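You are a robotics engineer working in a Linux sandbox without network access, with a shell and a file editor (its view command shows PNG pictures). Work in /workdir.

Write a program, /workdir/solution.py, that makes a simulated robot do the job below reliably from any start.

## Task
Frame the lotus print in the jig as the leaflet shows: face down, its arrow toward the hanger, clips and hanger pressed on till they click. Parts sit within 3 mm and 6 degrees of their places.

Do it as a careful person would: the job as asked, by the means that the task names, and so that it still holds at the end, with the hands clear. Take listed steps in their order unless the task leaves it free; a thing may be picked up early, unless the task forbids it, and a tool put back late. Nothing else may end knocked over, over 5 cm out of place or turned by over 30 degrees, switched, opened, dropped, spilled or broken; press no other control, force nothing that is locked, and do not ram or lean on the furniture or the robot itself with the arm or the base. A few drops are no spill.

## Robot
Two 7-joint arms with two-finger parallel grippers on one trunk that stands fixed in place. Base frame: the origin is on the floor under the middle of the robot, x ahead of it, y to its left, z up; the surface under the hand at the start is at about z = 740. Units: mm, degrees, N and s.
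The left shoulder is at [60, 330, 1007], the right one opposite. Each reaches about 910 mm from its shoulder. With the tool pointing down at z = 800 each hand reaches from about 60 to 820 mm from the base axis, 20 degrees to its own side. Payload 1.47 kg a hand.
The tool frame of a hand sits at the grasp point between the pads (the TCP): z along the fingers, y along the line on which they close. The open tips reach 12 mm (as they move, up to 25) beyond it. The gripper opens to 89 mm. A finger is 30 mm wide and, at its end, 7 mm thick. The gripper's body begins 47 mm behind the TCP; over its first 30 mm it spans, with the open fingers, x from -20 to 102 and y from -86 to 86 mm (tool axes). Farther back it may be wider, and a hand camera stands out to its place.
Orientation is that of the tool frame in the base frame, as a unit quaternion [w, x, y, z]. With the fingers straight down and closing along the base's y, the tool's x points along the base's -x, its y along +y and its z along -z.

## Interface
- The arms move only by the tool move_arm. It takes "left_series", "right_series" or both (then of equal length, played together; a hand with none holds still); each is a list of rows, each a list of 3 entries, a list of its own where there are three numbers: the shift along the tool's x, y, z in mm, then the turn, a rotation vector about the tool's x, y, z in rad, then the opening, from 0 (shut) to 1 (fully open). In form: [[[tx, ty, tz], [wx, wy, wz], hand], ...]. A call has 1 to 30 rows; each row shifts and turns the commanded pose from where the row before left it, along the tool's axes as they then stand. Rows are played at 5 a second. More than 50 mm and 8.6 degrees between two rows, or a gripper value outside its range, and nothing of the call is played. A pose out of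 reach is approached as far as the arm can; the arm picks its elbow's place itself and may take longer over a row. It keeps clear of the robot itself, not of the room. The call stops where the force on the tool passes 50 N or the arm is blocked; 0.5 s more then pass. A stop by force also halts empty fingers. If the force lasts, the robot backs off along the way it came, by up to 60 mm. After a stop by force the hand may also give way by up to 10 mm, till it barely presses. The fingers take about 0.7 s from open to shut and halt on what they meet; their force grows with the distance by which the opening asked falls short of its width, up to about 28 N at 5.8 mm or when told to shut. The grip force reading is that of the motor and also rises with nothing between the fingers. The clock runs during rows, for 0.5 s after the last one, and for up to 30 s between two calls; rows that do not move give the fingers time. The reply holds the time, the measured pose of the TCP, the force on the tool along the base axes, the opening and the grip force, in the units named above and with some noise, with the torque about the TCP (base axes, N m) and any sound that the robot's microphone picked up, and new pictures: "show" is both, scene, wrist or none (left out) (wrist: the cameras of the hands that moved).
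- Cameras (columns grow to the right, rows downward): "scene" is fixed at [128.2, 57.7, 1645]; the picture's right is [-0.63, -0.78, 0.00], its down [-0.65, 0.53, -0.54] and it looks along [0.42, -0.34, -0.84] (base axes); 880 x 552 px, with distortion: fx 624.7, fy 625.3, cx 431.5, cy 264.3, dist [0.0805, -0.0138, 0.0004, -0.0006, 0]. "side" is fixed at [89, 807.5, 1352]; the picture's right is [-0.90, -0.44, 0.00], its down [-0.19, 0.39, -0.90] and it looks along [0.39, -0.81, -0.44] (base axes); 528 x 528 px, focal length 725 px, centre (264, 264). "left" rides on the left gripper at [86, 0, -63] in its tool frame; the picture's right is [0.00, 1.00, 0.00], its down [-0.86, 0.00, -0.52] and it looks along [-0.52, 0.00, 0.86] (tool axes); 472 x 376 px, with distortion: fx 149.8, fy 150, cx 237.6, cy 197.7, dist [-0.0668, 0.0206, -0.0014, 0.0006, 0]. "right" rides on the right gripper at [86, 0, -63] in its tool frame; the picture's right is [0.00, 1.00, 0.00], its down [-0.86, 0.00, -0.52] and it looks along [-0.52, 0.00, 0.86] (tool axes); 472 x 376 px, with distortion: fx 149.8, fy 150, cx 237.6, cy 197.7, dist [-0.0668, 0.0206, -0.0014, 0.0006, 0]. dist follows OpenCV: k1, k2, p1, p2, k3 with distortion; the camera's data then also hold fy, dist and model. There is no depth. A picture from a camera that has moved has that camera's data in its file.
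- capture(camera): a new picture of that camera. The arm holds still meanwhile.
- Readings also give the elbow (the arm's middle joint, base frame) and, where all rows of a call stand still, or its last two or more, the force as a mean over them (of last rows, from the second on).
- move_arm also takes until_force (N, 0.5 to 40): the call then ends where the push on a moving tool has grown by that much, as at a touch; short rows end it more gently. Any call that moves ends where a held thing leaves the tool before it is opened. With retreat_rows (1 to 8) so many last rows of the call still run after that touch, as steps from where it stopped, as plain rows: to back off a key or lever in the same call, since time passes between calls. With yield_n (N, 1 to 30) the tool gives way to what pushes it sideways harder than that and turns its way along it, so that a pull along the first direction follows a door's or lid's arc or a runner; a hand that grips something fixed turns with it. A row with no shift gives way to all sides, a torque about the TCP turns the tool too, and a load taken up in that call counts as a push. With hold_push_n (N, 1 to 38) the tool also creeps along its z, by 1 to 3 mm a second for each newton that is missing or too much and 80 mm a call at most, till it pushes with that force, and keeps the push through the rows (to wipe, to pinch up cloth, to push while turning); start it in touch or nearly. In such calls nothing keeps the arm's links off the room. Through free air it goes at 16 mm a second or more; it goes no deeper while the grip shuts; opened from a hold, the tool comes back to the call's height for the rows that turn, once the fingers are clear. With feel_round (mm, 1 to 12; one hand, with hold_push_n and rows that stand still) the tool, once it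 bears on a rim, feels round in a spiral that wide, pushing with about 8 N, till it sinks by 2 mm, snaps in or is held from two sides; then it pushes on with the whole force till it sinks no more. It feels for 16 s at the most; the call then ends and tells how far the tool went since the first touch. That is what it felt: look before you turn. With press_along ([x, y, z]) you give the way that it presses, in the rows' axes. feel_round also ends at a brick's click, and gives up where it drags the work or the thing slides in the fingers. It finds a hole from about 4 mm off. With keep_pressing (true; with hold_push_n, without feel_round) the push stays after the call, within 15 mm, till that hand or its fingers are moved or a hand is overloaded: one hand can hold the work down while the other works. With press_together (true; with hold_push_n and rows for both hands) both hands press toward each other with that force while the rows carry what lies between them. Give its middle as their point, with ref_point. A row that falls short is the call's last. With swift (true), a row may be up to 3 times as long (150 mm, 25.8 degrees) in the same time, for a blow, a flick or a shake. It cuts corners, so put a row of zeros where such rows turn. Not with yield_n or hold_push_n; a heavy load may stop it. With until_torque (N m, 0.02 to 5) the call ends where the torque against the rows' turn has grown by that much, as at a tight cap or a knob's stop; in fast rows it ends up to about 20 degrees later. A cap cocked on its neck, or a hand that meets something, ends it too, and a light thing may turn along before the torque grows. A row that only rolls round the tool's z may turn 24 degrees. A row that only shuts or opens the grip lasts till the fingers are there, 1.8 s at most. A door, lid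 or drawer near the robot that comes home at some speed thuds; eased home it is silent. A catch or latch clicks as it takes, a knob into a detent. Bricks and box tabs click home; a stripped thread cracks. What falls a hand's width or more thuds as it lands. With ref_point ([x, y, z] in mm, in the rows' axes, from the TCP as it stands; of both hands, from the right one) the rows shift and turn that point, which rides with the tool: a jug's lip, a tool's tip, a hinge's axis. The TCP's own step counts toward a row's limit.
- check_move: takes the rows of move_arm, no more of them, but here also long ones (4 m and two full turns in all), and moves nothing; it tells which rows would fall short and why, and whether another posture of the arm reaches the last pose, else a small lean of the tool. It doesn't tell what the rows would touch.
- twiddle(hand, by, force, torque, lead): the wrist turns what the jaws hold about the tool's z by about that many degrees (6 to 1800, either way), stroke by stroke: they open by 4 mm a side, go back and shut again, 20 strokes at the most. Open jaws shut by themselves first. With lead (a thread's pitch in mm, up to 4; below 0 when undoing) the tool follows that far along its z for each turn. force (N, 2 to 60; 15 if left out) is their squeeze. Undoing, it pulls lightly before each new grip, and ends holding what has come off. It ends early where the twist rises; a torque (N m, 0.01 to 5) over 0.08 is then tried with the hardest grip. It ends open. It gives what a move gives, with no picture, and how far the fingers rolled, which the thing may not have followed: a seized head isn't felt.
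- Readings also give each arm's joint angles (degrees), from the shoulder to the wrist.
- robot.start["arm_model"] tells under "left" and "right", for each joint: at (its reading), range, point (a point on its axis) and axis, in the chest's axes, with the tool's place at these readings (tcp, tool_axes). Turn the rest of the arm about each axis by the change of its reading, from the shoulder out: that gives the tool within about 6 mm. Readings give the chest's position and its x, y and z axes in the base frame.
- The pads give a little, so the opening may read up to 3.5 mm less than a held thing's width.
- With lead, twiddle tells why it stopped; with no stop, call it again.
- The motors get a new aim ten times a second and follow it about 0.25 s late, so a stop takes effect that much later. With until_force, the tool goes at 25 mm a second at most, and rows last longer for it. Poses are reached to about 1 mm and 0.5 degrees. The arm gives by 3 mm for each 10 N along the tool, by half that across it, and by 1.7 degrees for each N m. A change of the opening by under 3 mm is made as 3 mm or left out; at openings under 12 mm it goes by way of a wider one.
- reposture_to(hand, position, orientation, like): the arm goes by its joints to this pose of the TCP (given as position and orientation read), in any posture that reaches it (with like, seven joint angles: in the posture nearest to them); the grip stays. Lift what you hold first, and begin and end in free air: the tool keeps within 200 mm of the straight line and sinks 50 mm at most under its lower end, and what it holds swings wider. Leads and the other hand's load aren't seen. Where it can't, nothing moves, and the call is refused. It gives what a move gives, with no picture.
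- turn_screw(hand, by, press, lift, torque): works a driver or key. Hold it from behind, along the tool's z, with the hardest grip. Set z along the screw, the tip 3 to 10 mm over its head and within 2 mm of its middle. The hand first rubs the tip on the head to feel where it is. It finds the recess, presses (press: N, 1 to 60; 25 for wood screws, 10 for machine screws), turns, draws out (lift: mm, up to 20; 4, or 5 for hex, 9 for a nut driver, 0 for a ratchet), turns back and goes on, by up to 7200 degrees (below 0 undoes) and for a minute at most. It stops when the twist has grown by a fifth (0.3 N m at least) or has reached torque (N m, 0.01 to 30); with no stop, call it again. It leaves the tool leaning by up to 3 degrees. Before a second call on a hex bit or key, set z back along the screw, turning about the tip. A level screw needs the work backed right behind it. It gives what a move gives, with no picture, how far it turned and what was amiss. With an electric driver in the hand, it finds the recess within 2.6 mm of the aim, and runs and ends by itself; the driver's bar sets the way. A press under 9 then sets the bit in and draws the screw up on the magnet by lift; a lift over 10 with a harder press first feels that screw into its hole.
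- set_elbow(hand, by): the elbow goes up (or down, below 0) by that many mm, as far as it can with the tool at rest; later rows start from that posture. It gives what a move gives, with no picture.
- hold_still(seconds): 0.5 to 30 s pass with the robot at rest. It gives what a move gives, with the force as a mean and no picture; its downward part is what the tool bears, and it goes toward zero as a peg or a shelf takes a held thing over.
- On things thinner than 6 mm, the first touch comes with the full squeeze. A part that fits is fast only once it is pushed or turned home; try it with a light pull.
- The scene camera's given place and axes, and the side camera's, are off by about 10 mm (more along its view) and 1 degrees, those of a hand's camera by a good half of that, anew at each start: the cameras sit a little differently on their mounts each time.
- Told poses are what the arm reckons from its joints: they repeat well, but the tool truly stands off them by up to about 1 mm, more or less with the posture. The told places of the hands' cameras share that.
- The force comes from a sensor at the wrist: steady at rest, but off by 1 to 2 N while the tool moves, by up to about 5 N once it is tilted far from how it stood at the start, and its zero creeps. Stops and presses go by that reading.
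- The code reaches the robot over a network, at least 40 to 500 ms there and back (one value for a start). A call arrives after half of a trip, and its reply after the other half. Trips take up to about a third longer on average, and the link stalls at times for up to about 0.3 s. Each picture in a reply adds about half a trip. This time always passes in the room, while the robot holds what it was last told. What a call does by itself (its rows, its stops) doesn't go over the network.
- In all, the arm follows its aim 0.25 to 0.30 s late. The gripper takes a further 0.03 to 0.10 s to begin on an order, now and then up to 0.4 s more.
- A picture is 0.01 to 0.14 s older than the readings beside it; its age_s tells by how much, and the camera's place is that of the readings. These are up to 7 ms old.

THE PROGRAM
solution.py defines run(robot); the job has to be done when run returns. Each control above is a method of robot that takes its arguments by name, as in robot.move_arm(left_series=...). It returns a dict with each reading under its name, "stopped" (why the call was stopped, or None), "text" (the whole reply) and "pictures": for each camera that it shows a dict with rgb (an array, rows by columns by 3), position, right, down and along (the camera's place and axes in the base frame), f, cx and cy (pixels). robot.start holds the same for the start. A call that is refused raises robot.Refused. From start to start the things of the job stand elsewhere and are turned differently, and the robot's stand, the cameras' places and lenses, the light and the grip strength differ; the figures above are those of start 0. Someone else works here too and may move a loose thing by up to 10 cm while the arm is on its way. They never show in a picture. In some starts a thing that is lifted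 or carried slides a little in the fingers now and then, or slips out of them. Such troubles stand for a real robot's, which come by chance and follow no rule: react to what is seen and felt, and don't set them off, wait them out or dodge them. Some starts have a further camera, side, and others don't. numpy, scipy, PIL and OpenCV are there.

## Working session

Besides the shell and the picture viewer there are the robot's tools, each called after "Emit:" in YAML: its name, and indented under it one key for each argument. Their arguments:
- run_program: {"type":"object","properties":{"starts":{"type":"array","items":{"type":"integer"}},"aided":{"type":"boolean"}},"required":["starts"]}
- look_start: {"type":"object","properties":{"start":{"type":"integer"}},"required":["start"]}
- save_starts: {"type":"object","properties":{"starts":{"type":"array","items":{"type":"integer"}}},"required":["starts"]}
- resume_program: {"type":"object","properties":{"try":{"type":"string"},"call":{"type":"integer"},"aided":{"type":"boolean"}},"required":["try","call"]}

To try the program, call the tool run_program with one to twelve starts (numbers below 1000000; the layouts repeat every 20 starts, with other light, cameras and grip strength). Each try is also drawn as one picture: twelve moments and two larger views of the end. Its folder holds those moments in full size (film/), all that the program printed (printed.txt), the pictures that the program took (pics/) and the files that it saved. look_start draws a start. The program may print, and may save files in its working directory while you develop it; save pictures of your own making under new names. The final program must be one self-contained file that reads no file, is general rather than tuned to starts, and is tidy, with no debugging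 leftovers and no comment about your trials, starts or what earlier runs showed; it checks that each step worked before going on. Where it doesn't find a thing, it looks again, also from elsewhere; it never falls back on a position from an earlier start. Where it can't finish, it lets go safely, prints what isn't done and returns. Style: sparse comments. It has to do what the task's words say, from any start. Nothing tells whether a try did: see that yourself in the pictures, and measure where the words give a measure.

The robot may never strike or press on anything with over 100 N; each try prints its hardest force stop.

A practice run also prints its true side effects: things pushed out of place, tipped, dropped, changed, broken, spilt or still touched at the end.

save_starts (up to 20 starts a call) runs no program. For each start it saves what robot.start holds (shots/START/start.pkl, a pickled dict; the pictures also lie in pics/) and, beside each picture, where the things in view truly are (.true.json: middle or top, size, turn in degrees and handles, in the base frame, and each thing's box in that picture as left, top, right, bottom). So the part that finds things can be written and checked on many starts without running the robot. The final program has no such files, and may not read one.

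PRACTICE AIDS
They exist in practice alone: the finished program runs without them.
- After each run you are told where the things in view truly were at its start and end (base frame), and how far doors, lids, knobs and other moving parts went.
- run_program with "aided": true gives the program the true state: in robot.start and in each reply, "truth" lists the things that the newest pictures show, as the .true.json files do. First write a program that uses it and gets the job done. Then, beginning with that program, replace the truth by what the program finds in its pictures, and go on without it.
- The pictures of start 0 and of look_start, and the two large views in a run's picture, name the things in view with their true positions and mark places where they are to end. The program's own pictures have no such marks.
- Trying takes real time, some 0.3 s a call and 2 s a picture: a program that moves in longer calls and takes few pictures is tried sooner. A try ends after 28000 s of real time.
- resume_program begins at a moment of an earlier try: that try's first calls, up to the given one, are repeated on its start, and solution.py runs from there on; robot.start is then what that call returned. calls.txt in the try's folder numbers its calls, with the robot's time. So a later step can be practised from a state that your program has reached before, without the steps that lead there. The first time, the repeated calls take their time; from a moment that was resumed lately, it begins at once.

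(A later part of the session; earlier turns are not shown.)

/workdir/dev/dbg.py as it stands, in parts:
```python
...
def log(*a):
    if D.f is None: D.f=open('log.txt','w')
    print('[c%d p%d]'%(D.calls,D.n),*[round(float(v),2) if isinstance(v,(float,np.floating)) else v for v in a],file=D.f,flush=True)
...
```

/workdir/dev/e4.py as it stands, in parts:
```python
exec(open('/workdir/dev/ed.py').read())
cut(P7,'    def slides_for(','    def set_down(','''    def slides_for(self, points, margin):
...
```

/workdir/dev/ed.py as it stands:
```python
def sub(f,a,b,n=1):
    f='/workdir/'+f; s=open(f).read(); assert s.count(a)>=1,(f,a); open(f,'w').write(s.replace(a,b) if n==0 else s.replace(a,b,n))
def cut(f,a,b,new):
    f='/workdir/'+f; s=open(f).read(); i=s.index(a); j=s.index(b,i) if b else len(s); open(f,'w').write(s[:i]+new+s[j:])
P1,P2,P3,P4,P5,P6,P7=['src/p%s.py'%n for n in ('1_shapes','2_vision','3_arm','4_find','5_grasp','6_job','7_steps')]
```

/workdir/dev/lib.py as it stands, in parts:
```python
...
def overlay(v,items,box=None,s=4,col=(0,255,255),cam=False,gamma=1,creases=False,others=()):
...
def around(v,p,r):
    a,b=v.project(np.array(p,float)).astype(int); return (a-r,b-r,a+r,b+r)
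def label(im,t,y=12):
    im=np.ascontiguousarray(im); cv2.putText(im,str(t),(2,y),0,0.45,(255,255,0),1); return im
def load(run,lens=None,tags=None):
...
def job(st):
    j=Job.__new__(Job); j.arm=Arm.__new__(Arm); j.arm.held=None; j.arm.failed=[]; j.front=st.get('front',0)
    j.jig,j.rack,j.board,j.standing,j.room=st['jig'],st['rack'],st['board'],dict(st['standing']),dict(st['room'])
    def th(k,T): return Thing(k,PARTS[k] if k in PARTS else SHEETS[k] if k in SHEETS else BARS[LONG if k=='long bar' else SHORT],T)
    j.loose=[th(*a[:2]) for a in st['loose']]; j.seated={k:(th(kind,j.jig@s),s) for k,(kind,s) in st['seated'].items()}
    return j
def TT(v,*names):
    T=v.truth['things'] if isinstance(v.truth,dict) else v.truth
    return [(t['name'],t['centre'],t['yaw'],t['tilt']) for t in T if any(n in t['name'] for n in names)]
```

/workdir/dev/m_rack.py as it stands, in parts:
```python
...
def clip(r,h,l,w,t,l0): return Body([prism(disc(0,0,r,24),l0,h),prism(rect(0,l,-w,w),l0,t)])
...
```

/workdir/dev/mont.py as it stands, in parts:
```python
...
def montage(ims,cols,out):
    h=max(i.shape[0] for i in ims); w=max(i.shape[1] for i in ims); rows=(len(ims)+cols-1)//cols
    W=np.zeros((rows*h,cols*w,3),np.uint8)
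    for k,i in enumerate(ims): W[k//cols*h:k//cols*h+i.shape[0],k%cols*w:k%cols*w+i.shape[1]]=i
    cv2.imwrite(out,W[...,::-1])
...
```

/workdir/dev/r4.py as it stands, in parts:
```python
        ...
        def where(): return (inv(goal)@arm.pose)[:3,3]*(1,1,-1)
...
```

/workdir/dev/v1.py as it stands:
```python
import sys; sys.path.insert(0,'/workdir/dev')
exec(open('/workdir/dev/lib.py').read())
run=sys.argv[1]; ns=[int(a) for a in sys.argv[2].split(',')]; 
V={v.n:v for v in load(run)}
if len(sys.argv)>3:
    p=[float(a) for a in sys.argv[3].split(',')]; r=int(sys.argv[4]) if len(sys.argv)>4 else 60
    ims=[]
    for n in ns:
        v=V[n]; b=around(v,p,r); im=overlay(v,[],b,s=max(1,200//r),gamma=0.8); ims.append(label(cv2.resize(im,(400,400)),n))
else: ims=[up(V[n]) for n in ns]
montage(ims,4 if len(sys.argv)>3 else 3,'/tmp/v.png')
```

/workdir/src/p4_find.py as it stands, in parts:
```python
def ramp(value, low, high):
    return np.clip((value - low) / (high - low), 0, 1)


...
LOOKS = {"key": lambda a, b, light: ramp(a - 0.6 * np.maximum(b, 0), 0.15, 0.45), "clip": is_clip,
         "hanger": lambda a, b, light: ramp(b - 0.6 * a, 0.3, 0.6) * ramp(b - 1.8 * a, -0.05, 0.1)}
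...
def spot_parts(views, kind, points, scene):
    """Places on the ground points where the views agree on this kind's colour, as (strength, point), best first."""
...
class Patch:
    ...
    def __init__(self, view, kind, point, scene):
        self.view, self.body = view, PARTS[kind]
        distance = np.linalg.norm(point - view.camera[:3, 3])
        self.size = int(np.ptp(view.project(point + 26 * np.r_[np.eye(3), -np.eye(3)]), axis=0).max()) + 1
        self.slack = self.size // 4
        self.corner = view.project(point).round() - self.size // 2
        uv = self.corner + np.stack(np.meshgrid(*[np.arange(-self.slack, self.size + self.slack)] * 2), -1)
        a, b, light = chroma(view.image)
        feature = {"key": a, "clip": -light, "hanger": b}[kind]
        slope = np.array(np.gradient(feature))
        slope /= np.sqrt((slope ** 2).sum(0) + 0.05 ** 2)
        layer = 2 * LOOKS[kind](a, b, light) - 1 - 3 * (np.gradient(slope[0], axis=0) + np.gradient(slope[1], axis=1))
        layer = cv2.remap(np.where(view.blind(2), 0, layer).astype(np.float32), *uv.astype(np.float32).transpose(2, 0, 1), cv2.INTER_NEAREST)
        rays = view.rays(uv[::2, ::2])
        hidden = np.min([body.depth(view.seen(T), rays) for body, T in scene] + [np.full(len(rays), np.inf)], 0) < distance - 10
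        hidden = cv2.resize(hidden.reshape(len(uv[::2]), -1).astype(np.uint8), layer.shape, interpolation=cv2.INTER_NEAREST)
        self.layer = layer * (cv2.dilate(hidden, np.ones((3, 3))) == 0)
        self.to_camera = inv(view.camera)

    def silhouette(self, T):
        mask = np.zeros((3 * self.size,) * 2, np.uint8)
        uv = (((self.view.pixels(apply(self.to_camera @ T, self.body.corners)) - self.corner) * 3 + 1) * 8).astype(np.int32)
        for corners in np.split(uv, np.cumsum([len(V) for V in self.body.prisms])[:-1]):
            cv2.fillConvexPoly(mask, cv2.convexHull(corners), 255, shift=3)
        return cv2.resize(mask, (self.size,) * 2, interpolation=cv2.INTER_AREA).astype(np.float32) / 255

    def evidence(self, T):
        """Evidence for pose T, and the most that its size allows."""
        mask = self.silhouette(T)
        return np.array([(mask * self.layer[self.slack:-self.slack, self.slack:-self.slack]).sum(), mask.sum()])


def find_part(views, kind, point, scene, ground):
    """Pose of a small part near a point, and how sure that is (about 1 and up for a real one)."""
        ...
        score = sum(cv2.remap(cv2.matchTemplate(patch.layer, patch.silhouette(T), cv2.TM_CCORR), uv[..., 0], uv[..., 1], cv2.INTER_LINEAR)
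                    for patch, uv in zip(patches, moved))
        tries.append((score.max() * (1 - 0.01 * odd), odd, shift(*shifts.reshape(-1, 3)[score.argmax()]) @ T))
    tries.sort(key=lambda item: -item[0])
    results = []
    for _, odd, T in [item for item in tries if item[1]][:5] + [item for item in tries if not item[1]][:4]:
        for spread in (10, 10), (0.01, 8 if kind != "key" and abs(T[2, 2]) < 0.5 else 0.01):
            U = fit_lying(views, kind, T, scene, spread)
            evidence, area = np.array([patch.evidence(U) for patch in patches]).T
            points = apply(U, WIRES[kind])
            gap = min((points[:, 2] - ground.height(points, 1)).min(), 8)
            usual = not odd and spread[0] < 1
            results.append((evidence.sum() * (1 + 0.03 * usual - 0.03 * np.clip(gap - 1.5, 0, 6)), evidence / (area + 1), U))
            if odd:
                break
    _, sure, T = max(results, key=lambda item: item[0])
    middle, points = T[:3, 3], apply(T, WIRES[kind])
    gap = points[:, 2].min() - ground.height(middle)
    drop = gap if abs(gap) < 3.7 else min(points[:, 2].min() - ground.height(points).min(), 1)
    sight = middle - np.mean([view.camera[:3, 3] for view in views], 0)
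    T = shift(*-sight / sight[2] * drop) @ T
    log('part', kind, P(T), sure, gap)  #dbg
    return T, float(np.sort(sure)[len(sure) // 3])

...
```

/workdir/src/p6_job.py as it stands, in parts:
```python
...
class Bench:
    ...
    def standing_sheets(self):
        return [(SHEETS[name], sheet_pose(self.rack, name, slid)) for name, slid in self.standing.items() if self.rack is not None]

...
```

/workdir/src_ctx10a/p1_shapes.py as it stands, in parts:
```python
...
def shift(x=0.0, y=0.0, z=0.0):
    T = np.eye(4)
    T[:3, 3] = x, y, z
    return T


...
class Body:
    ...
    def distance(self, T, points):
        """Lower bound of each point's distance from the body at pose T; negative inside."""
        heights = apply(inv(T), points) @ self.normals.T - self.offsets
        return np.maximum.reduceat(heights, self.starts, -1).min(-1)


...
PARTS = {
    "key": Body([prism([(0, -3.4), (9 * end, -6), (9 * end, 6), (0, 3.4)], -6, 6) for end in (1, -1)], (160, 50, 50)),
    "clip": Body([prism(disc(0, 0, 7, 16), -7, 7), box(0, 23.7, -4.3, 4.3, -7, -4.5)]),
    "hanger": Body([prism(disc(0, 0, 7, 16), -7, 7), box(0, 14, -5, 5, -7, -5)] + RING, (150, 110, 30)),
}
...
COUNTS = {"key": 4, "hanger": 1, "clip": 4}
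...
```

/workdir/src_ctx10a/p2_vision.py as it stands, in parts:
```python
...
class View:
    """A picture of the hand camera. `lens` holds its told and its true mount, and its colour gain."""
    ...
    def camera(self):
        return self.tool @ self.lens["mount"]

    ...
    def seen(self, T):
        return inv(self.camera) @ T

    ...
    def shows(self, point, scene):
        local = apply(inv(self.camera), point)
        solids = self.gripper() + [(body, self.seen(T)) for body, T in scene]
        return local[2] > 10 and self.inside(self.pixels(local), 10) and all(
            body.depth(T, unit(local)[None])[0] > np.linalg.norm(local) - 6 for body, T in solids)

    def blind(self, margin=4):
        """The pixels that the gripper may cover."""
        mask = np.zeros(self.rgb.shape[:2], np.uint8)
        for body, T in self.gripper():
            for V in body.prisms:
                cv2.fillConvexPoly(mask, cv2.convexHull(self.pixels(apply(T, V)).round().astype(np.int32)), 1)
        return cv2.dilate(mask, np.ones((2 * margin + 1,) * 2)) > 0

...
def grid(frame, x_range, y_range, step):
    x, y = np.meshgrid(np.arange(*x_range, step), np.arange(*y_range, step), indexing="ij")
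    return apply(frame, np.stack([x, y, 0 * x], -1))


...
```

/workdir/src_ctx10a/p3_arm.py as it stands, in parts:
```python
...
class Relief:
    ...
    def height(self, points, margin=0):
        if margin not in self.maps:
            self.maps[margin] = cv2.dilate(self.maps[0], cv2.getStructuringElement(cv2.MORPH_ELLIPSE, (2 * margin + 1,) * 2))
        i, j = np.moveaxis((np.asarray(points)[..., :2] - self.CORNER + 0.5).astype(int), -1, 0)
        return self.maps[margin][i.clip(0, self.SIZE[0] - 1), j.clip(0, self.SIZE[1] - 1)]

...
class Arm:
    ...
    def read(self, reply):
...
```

View /tmp/v.png

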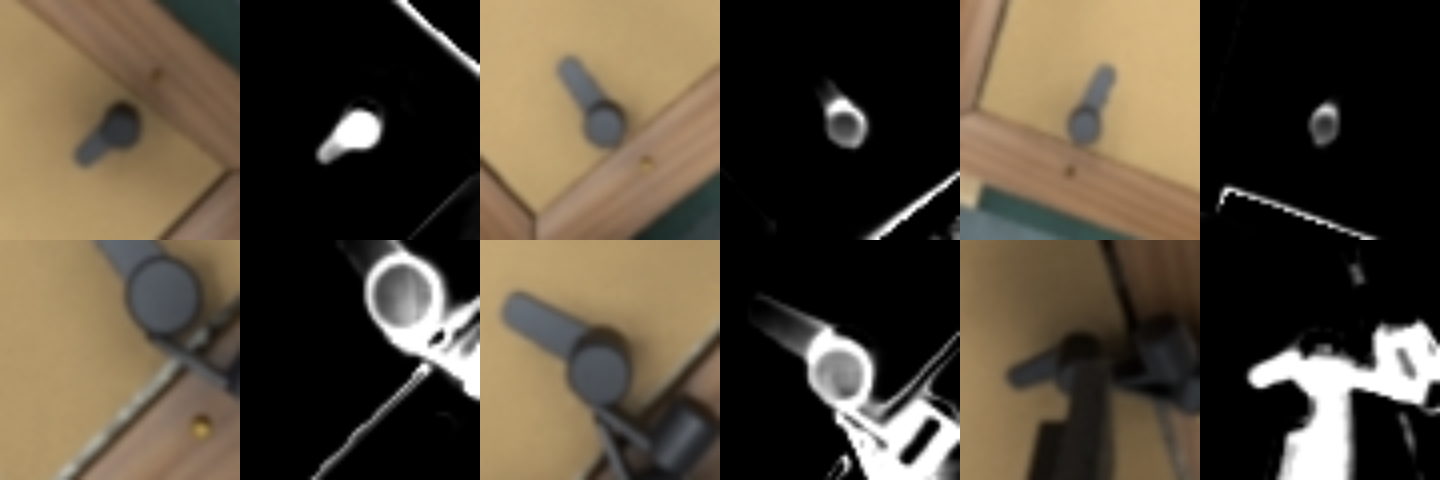

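```bash
cd /workdir && cat > dev/sec.sh <<'E'
#!/bin/bash
# usage: sec.sh run start from to [every nth dab]
sed -n "/$3/,/$4/p" /workdir/runs/$1_start$2/log.txt | grep -v "~~~\|^    \|^ *^\|File \|Traceback\|^$\|\] push" | sed 's/  */ /g; s/np.float64//g; s/<run_path>.//' | awk -v k=${5:-1} '/\] dab /{n++; if(k>1 && n%k!=1) next} {print}' | cut -c1-${W:-170}
E
chmod +x dev/sec.sh; grep "\] part key" runs/021_start81/log.txt | cut -c1-120 | head -40; dev/sec.sh 021 81 "CKPT far left key" "CKPT pane" | head -30
```

```text
[c24 p18] part key (333.3 -534.1 746.1 y70.7 t0.0) [1.43 1.57 1.27 1.35] 1.02
[c24 p18] part key (372.6 -559.2 754.2 y179.0 t0.0) [1.46 1.52 1.18 1.33] 1.02
[c24 p18] part key (434.1 -566.3 754.2 y42.2 t0.0) [1.44 1.12 1.35 1.34] 0.67
[c24 p18] part key (527.4 -619.2 754.2 y0.1 t0.0) [0.2  0.88] 1.44
[c64 p32] part key (334.2 -533.5 746.2 y72.2 t0.0) [1.45 1.27] 2.22
[c79 p36] part key (373.5 -558.6 754.2 y-0.2 t0.0) [1.25 1.31] 1.14
[c95 p40] part key (433.9 -566.0 754.2 y44.5 t0.0) [1.28 1.17] 2.75
[c118 p50] part key (528.0 -618.7 754.3 y0.9 t0.0) [0.55 0.26] 0.88
[c148 p78] part key (527.5 -619.3 754.3 y-0.2 t0.0) [0.17 0.76] 1.51
[c164 p92] part key (526.6 -619.2 755.8 y-0.1 t8.7) [0.35] 3.34
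[c195 p120] part key (527.5 -619.2 754.5 y0.1 t0.0) [0.14 0.85] 0.97
[c210 p134] part key (527.4 -619.1 754.5 y0.6 t0.0) [0.6  0.23] 1.64
[c346 p161] part key (527.2 -619.1 754.5 y-1.7 t0.0) [1.25 1.49 1.19 1.02] 0.71
[c348 p163] part key (526.8 -619.1 754.5 y-0.8 t0.0) [1.23 1.24] 1.04
[c109 p42] CKPT far left key 109
[c118 p50] rack [-0.1 0.26 0.01] 0.72 2399.0
[c118 p50] part key (528.0 -618.7 754.3 y0.9 t0.0) [0.55 0.26] 0.88
[c118 p50] part hanger (487.3 -748.1 747.2 y-172.5 t0.0) [0.86 0.8 0.81 0.81] 1.71
[c118 p50] part clip (420.5 -606.0 755.3 y0.1 t0.0) [1.26 0.97 1.66 1.62] 0.17
[c118 p50] part clip (386.9 -431.6 747.2 y0.5 t0.0) [1.44 0.93 1.91 1.65] 0.57
[c118 p50] part clip (341.4 -638.7 747.2 y-82.7 t0.0) [1.55 0.99 1.34 0.77] 0.34
[c118 p50] part clip (445.1 -470.3 755.3 y-143.3 t0.0) [1.31 1.08 1.51 0.62] 0.19
Trouble: no key is to be found
[c133 p64] rack [ 0.21 -0.07 0.01] 0.74 2738.0
[c133 p64] part hanger (486.6 -747.7 747.2 y-169.6 t0.0) [1.22 0.73 0.84 0.4 ] 1.53
[c133 p64] part clip (341.7 -638.9 747.2 y-83.4 t0.0) [1.21 1.01 1.3 0.65] -0.15
[c133 p64] part clip (420.4 -606.4 755.3 y0.9 t0.0) [1.48 0.95 1.3 1.12] 0.34
[c133 p64] part clip (445.4 -470.1 755.3 y-143.1 t0.0) [0.5 1.5 1.38 0.88] -0.54
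[c133 p64] part clip (387.1 -431.1 747.2 y-0.8 t0.0) [0.99 0.87 1.95 0.4 ] 0.2
[c133 p64] part clip (544.4 -610.7 755.3 y175.9 t180.0) [1.11] 0.42
[c133 p64] part clip (558.4 -695.0 747.2 y2.6 t180.0) [0.07 0.73 0.96] 0.07
[c133 p64] part clip (653.0 -693.8 747.2 y179.1 t180.0) [0.06 0.77] -7.06
Trouble: no key is to be found
[c148 p78] rack [ 0.06 -0. 0.02] 0.7 2663.0
[c148 p78] part key (527.5 -619.3 754.3 y-0.2 t0.0) [0.17 0.76] 1.51
[c148 p78] part hanger (486.8 -748.1 747.2 y-171.2 t0.0) [1.16 0.75 0.89 0.78] 0.88
[c148 p78] part clip (445.1 -470.4 755.3 y-144.1 t0.0) [1.38 0.54 1.41 0.99] -0.06
[c148 p78] part clip (386.8 -431.5 747.2 y0.4 t0.0) [1.37 0.55 1.77 1.02] 0.64
[c148 p78] part clip (420.5 -606.3 755.3 y0.5 t0.0) [1.2 0.98 1.48 0.5 ] 0.15
[c148 p78] part clip (341.3 -638.8 747.2 y-81.3 t0.0) [1.36 1.17 1.46 1.03] 0.12
Trouble: no key is to be found
[c164 p92] rack [-0.38 0.03 0.01] 0.7 2407.0
[c164 p92] part key (526.6 -619.2 755.8 y-0.1 t8.7) [0.35] 3.34
[c164 p92] part hanger (487.2 -748.1 747.2 y-171.8 t0.0) [0.9 0.82 0.85 0.79] 1.22
```

```bash
cd /workdir && python3 dev/v1.py 021_start81 10,11,12,13,14,15,16,17,70,71,72,73,74,75,76,77 527,-619,754 40
```

```text
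(no output)
```

View /tmp/v.png

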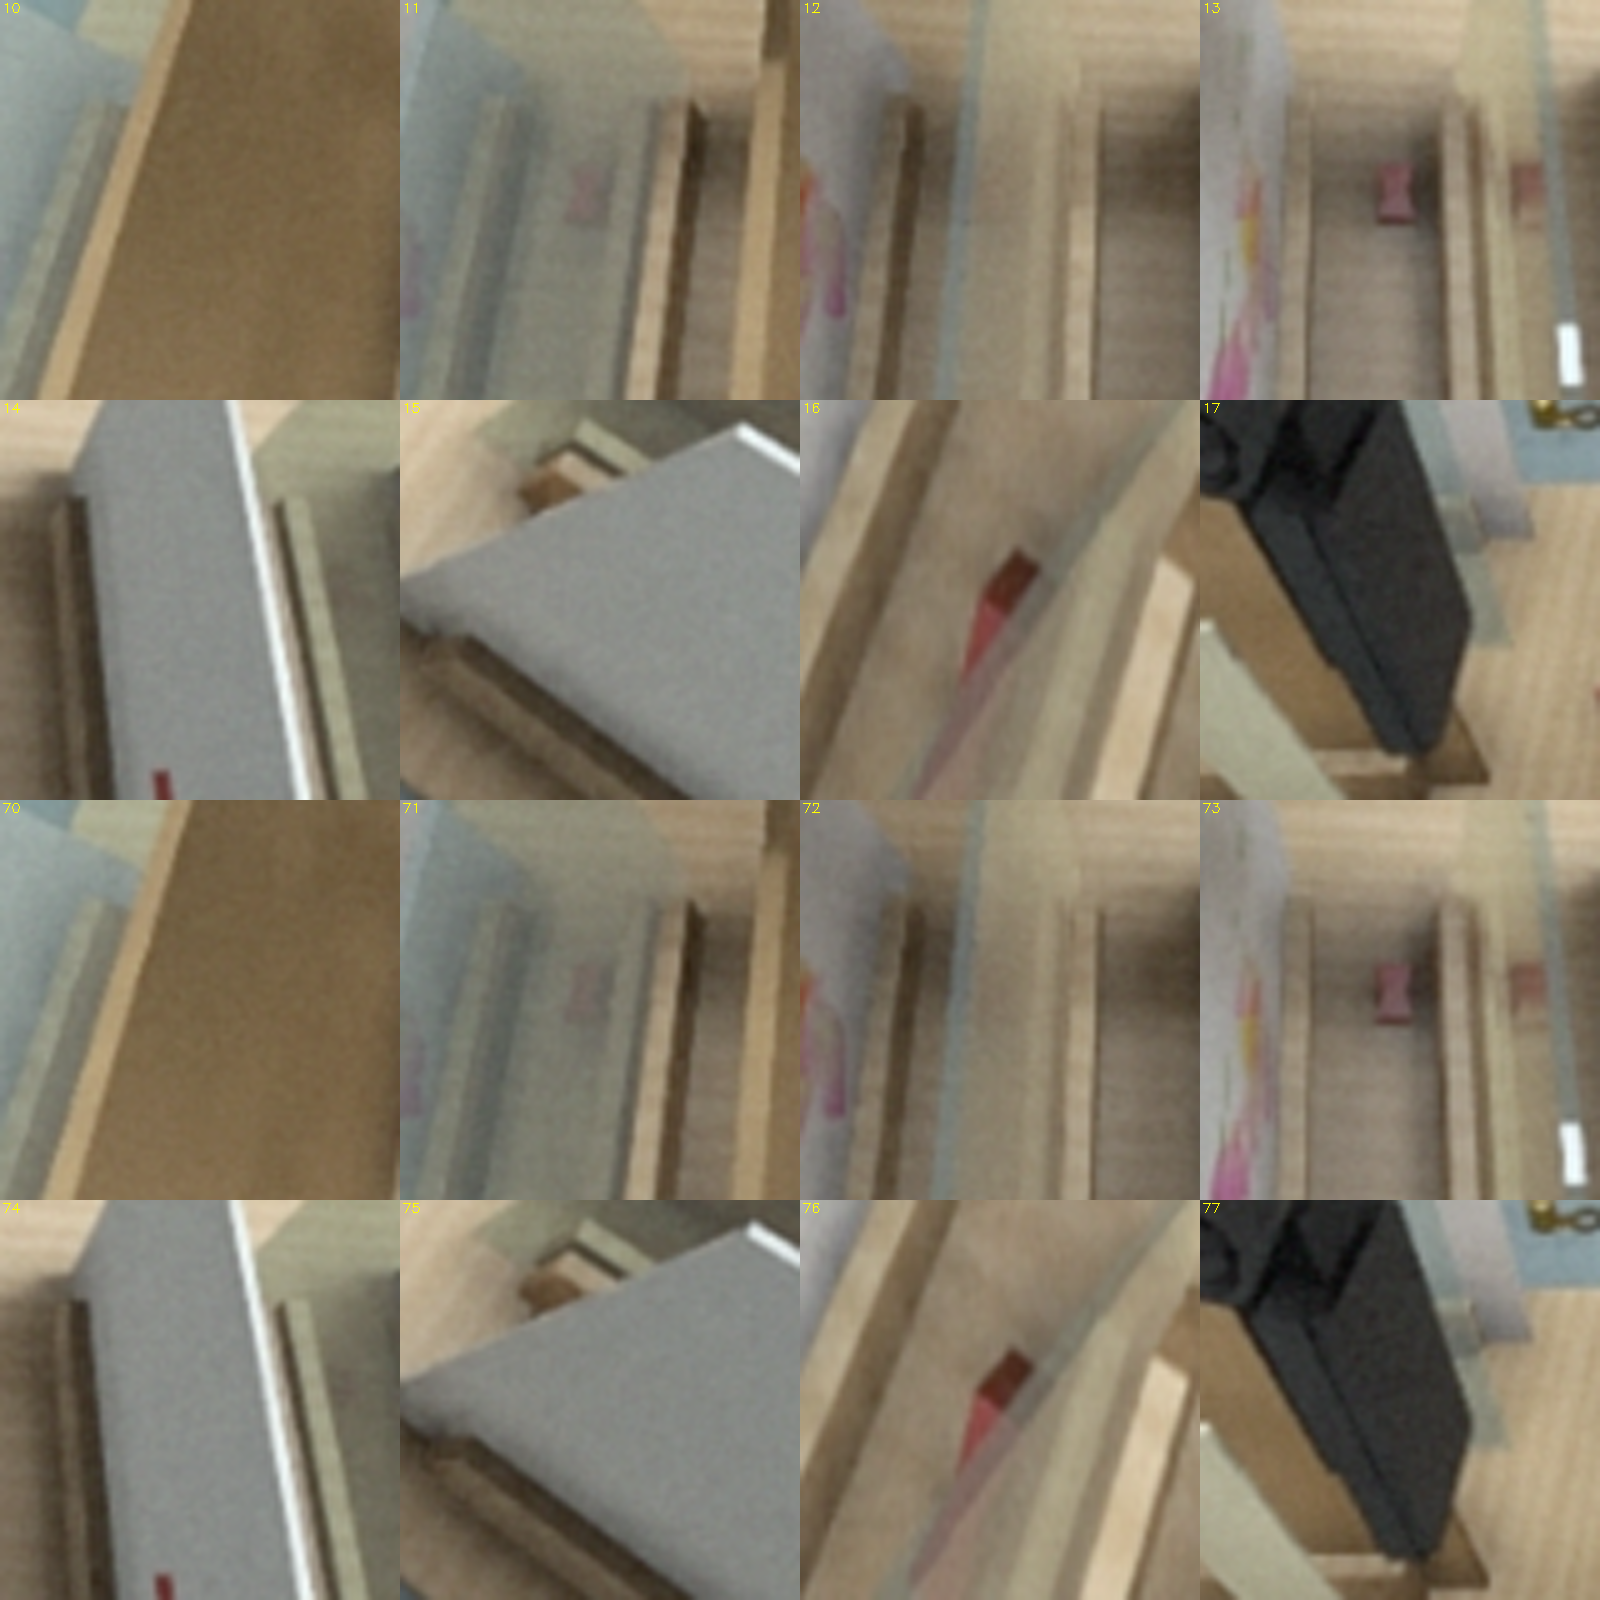

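```bash
cd /workdir && ls runs | tr '\n' ' '; du -sh runs; df -h /workdir | tail -1; cat > dev/t81.py <<'E'
import sys; sys.path.insert(0,'/workdir/dev')
exec(open('/workdir/dev/lib.py').read())
for r in ['018_start23','019_start56','020_start60']:
    V=load(r); print(r,len(V),type(V[20].truth), V[20].truth and TT(V[20],'clip','key','hanger'))
    print([(v.n,v.tag) for v in V][8:22])
E
python3 dev/t81.py
```

```text
002_start1 003_start1 004_start1 005_start2 006_start0 006_start8 007_start10 007_start11 007_start12 007_start13 007_start15 007_start16 007_start3 007_start4 007_start5 007_start6 007_start7 007_start9 008_start0 008_start4 008_start7 009_start0 009_start3 009_start4 009_start5 009_start6 009_start7 010_start0 010_start4 010_start6 010_start7 011_start4 012_start10 012_start24 012_start30 012_start4 012_start44 012_start50 013_start24 014_start24 015_start24 016_start30 017_start24 018_start20 018_start21 018_start23 018_start25 018_start26 018_start27 018_start28 018_start32 018_start33 018_start37 018_start38 018_start39 019_start41 019_start42 019_start45 019_start48 019_start49 019_start51 019_start52 019_start55 019_start56 019_start57 020_start60 020_start61 020_start62 020_start63 020_start64 020_start65 020_start66 020_start67 020_start68 020_start69 020_start70 020_start71 021_start72 021_start73 021_start74 021_start75 021_start76 021_start77 021_start78 021_start79 021_start80 021_start81 021_start83 021_start85 5.7G	runs
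/dev/vda        252G  7.2G   74G   9% /
018_start23 111 <class 'list'> [('red dovetail key', [418.0, -315.0, 746.0], 169.0, 90), ('red dovetail key', [398.0, -520.0, 754.0], -87.0, 0), ('red dovetail key', [458.0, -457.0, 754.0], -21.0, 0), ('red dovetail key', [573.0, -408.0, 754.0], 107.0, 0), ('black frame clip', [446.0, -376.0, 755.0], 75.0, 0), ('black frame clip', [507.0, -341.0, 755.0], -67.0, 0), ('black frame clip', [463.0, -419.0, 755.0], 105.0, 0)]
[(8, 'see/travel/_play4/_play2'), (9, 'see/travel/_play4/_play2'), (10, 'see/travel/_play4/_play2'), (11, 'see/travel/_play4/_play2'), (12, 'see/travel/_play4/_play2'), (13, 'see/travel/_play4/_play2'), (14, 'see/travel/_play4/_play2'), (15, 'see/travel/_play4/_play2'), (16, 'see/travel/_play4/_play2'), (17, 'see/travel/_play4/_play2'), (18, 'pick_bar/travel/_play4/_play2'), (19, 'see/travel/_play4/_play2'), (20, 'see/travel/_play4/_play2'), (21, 'pick_bar/travel/_play4/_play2')]
019_start56 52 <class 'list'> [('red dovetail key', [602.0, -450.0, 754.0], 36.0, 0), ('red dovetail key', [434.0, -585.0, 749.0], -11.0, 90), ('red dovetail key', [474.0, -463.0, 754.0], 90.0, 0), ('red dovetail key', [608.0, -374.0, 746.0], -180.0, 90), ('black frame clip', [591.0, -573.0, 755.0], -104.0, 0), ('black frame clip', [421.0, -474.0, 746.0], 66.0, 90), ('black frame clip', [662.0, -372.0, 746.0], -4.0, 90)]
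[(8, 'see/travel/_play6/_play2'), (9, 'see/travel/_play6/_play2'), (10, 'pick_bar/travel/_play6/_play2'), (11, 'see/travel/_play6/_play2'), (12, 'see/travel/_play6/_play2'), (13, 'pick_bar/travel/_play6/_play2'), (14, 'see/travel/_play6/_play2'), (15, 'see/travel/_play6/_play2'), (16, 'pick_bar/travel/_play6/_play2'), (17, 'hover/travel/_play6/_play2'), (18, 'see/travel/_play6/_play2'), (19, 'pick_bar/travel/_play6/_play2'), (20, 'see/travel/_play6/_play2'), (21, 'see/travel/_play6/_play2')]
020_start60 113 <class 'dict'> {}
[(8, 'find_bars/see/travel/_play2'), (9, 'find_bars/see/travel/_play2'), (10, 'find_parts/see/travel/_play2'), (11, 'find_parts/see/travel/_play2'), (12, 'find_parts/see/travel/_play2'), (13, 'find_parts/see/travel/_play2'), (14, 'find_parts/see/travel/_play2'), (15, 'find_parts/see/travel/_play2'), (16, 'find_parts/see/travel/_play2'), (17, 'find_parts/see/travel/_play2'), (18, 'seat_bar/pick_bar/travel/_play2'), (19, 'lower_bar/hover/travel/_play2'), (20, 'seat_bar/see/travel/_play2'), (21, 'seat_bar/pick_bar/travel/_play2')]
```

```bash
cd /workdir && cat > /tmp/e3.py <<'E'
exec(open('/workdir/dev/ed.py').read())
sub(P4,'''        layer = cv2.remap(np.where(view.blind(2), 0, layer).astype(np.float32), *uv.astype(np.float32).transpose(2, 0, 1), cv2.INTER_NEAREST)
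''','''        layer = cv2.remap(np.where(view.blind(2), 0, layer).astype(np.float32), *uv.astype(np.float32).transpose(2, 0, 1), cv2.INTER_NEAREST)
''')
sub(P4,'''        """Evidence for pose T, and the most that its size allows."""
        mask = self.silhouette(T)
        return np.array([(mask * self.layer[self.slack:-self.slack, self.slack:-self.slack]).sum(), mask.sum()])''',
'''        """Evidence for pose T, the area of it that is in sight and its whole area."""
        mask, layer = self.silhouette(T), self.layer[self.slack:-self.slack, self.slack:-self.slack]
        return np.array([(mask * layer).sum(), mask[layer != 0].sum(), mask.sum()])''')
sub(P4,'''            evidence, area = np.array([patch.evidence(U) for patch in patches]).T
''','''            evidence, shown, area = np.array([patch.evidence(U) for patch in patches]).T
''')
sub(P4,'evidence / (area + 1), U))','evidence / (area + 1), U, (evidence, shown, area)))')
sub(P4,'_, sure, T = max(results, key=lambda item: item[0])','_, sure, T, find_part.raw = max(results, key=lambda item: item[0])')
E
cp -r src /tmp/src_before; python3 /tmp/e3.py
cat > dev/t82.py <<'E'
import sys; sys.path.insert(0,'/workdir/dev')
exec(open('/workdir/dev/lib.py').read())
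import multiprocessing as mp
def log(*a): pass
variant=sys.argv[1]; kinds=sys.argv[2].split(',')
def is_clip2(a, b, light):
    darker = cv2.morphologyEx(light, cv2.MORPH_BLACKHAT, np.ones((31, 31)))
    black = ramp(darker, 0.12, 0.4) * ramp(-light, -4.75, -4.35) * ramp(a, -0.15, -0.1) * ramp(-a - b, -0.5, -0.25)
    grey = ramp(darker, 0.08, 0.22) * ramp(-abs(a + 0.03), -0.07, -0.04) * ramp(-b, -0.05, 0)
    return np.maximum(black, grey)
if variant=='new': LOOKS['clip']=is_clip2
def groups(V):
    out=[];cur=[]
    for i,v in enumerate(V):
        k='find_parts' if 'find_parts/see' in v.tag else 'look_round' if 'look_round/see' in v.tag else None
        if cur and (k!=cur[0][0] or cur[0][0]=='look_round' and len(cur)==3 or len(cur)==8): out.append((cur[0][0],[c[1] for c in cur],v)); cur=[]
        if k: cur.append((k,v))
    return out
def work(run):
    V=load(run); res=[]; seen={'find_parts':0,'look_round':0}
    for k,views,after in groups(V):
        seen[k]+=1
        if seen[k]>(4 if k=='look_round' else 99) or k=='find_parts' and seen[k]>2 and views[0].state['standing']: continue
        st=dict(views[-1].state); 
        if k=='find_parts': st['rack']=after.state['rack']
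        st['front']=after.state['front']; j=job(st); j.loose=[t for t in j.loose if t.kind not in PARTS]
        scene,ground=j.scene(),j.ground()
        for kind in kinds:
            if sum(t.kind==kind for t,_ in j.seated.values())==COUNTS[kind]: continue
            pts=grid(j.rack,(-235,200),(-250,200),2) if k=='find_parts' else grid(shift(*np.mean([v.camera[:2,3] for v in views],0),750),(-170,170),(-170,170),2)
            pts=pts[pts[...,0].max(1)>j.front]; pts[...,2]=ground.height(pts)+6
            for strength,point in spot_parts(views,kind,pts,j.standing_sheets()):
                if strength<0.2: break
                if any(t.kind in PARTS and t.body.distance(t.T,point)<8 for t,_ in j.seated.values()): continue
                T,sure=find_part(views,kind,point,scene,ground)
                if T is not None: res.append(dict(run=run,k=k,ns=[v.n for v in views],kind=kind,strength=strength,point=point,T=T,sure=sure,raw=find_part.raw))
    print(run,len(res),flush=True); return res
runs=sorted(os.path.basename(r) for r in glob.glob('/workdir/runs/02[01]_*'))
with mp.Pool(2) as p: R=sum(p.map(work,runs,1),[])
pickle.dump(R,open('/workdir/dev/cand_%s.pkl'%variant,'wb'))
E
time python3 dev/t82.py old key,hanger,clip 2>&1 | tail -3
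```

```text
021_start78 144
021_start83 50
021_start85 29
real	7m12.584s
user	14m1.028s
sys	0m3.175s
```

```bash
cd /workdir && time python3 dev/t82.py new clip 2>&1 | tail -1; cat > dev/t83.py <<'E'
import sys; sys.path.insert(0,'/workdir/dev')
exec(open('/workdir/dev/lib.py').read())
def sure2(e,s,a):
    ok=s>0.3*a
    if not ok.any(): return 0
    q=np.sort(e[ok]/(s[ok]+0.1*a[ok]+1)); return q[len(q)//3]
def sure3(e,s,a):
    w=s/(a+1); return (np.clip(e/(s+1),-1,1.3)*w).sum()/(w.sum()+0.5)
old=pickle.load(open('dev/cand_old.pkl','rb')); new=pickle.load(open('dev/cand_new.pkl','rb'))
for name,R in (('old',old),('new',new)):
  for kind in ('key','hanger','clip'):
    C=[c for c in R if c['kind']==kind]
    if not C: continue
    print(name,kind,len(C))
    for f in (lambda c:c['sure'],lambda c:sure2(*c['raw']),lambda c:sure3(*c['raw'])):
        print('  ',np.histogram([f(c) for c in C],[-9,0,.1,.2,.3,.4,.5,.6,.7,.8,1,9])[0])
E
python3 dev/t83.py
```

```text
021_start83 38
old key 184
   [  0   0   3   1   1   3   3   6   0  13 154]
   [  0   0   2   0   1   4   3   0   2  11 161]
   [  0   0   0   0   0   3   3   0   8  23 147]
old hanger 74
   [ 1  0  0  0  1  3  1 10 13 37  8]
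   [ 1  0  0  0  2  1  5  9 19 28  9]
   [ 0  0  0  0  0  4  6  9 20 31  4]
old clip 717
   [ 84  33  52  43  27  25  32  28  42  78 273]
   [ 85  27  29  29  30  17  27  39  41  95 298]
   [ 56  30  29  42  33  50  46  32  39 162 198]
new clip 721
   [ 75  30  44  35  21  14  25  17  16  57 387]
   [ 75  24  29  24  21  12  21  24  25  94 372]
   [ 49  30  23  34  34  47  31  22  18  91 342]
real	4m38.826s
user	9m10.523s
sys	0m1.427s
```

```bash
cd /workdir && cat > dev/t84.py <<'E'
import sys; sys.path.insert(0,'/workdir/dev')
exec(open('/workdir/dev/t83.py').read().split("for name,R")[0])
R={'old':old,'new':new}[sys.argv[1]]; kind=sys.argv[2]; lo,hi=map(float,sys.argv[3:5])
C=[c for c in R if c['kind']==kind and lo<=sure3(*c['raw'])<hi and c['strength']>=float(sys.argv[5])]
C.sort(key=lambda c:sure3(*c['raw'])); print(len(C))
C=C[::max(1,-(-len(C)//48))]
cache={}; ims=[]
for c in C:
    pair=[]
    vs=[]
    for n in c['ns']:
        p,w,tag,truth,reading,st=pickle.load(open('/workdir/runs/%s/views/%03d.pkl'%(c['run'],n),'rb')); v=View(p,reading,w,st['lens']); vs.append(v)
    j=job(st); sc=j.scene(); vs=sorted([v for v in vs if v.shows(c['point'],sc)] or vs,key=lambda v:np.linalg.norm(v.camera[:3,3]-c['point']))
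    im=cv2.resize(overlay(vs[0],[],around(vs[0],c['T'][:3,3],24),s=4,gamma=0.8),(200,200))
    label(im,'%.2f %.2f s%.2f'%(c['sure'],sure3(*c['raw']),c['strength'])); label(im,c['run'][-2:]+' '+c['k'][0]+' %d %d %d'%tuple(c['T'][:3,3]),195); ims.append(im)
montage(ims,8,'/tmp/v.png')
E
python3 dev/t84.py new clip 0.3 0.8 0.3
```

```text
115
```

View /tmp/v.png

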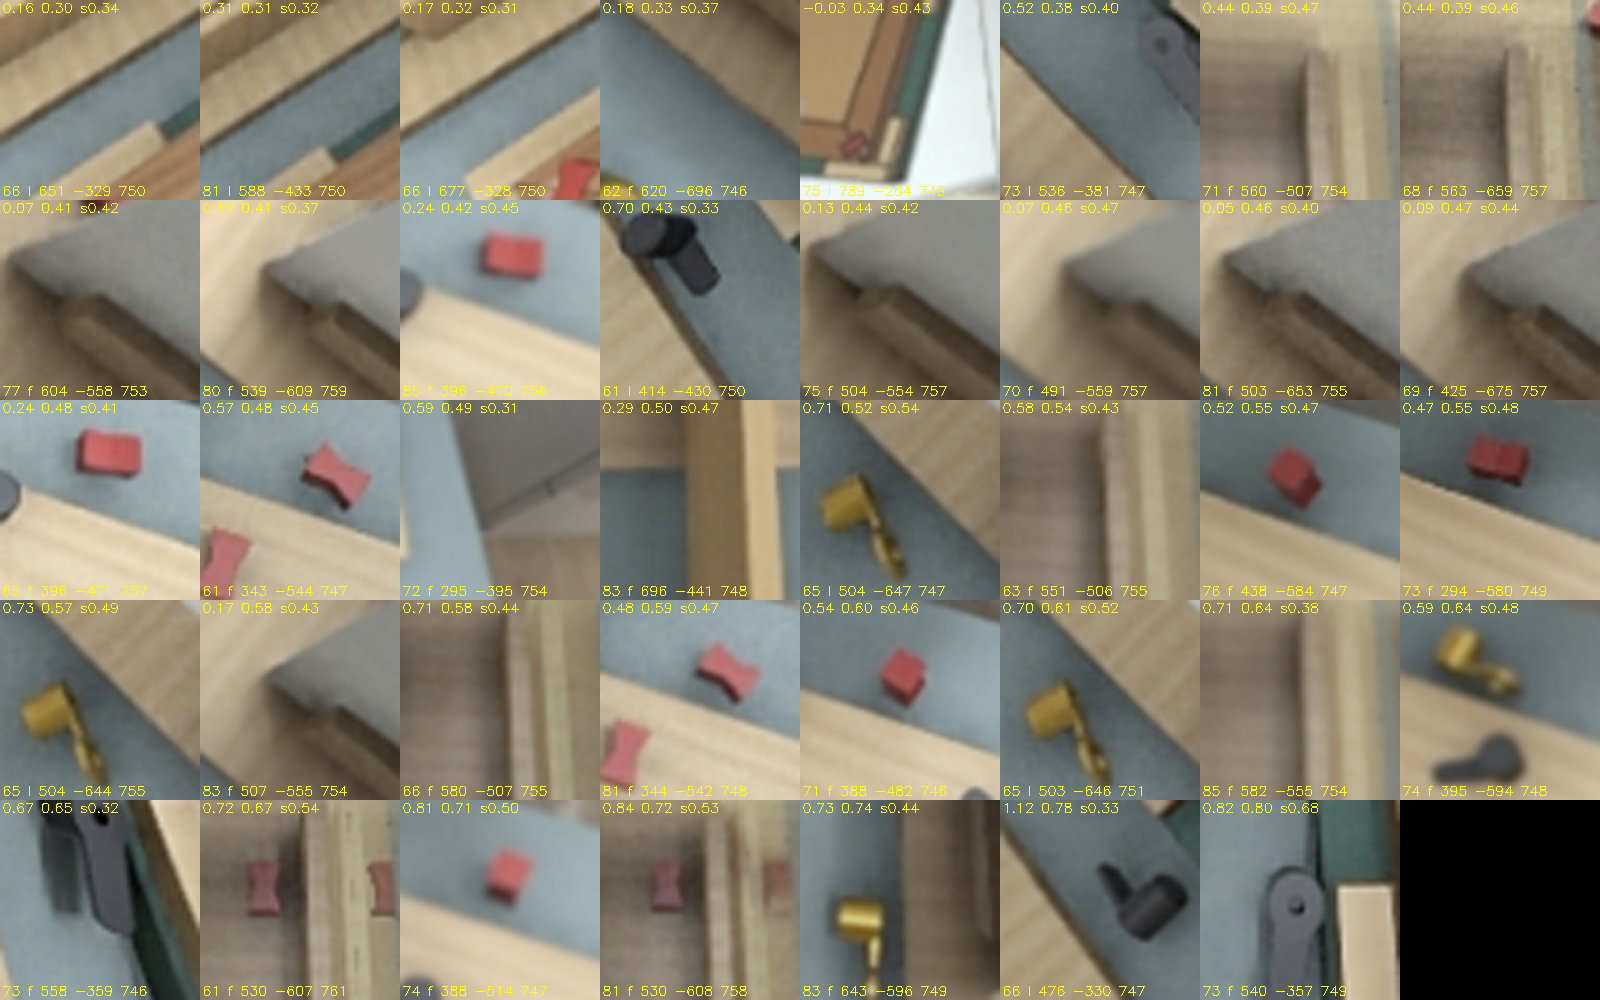

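```bash
cd /workdir && python3 dev/t84.py new clip 0.76 0.93 0.25; cp /tmp/v.png /tmp/v1.png; python3 dev/t84.py old key 0 0.85 0.2; cp /tmp/v.png /tmp/v2.png;  python3 dev/t84.py old hanger 0 0.66 0.2; python3 - <<'E'
import cv2,numpy as np
a=[cv2.imread(f) for f in ('/tmp/v2.png','/tmp/v.png')]
cv2.imwrite('/tmp/v2.png',np.concatenate(a))
E
```

```text
44
19
13
```

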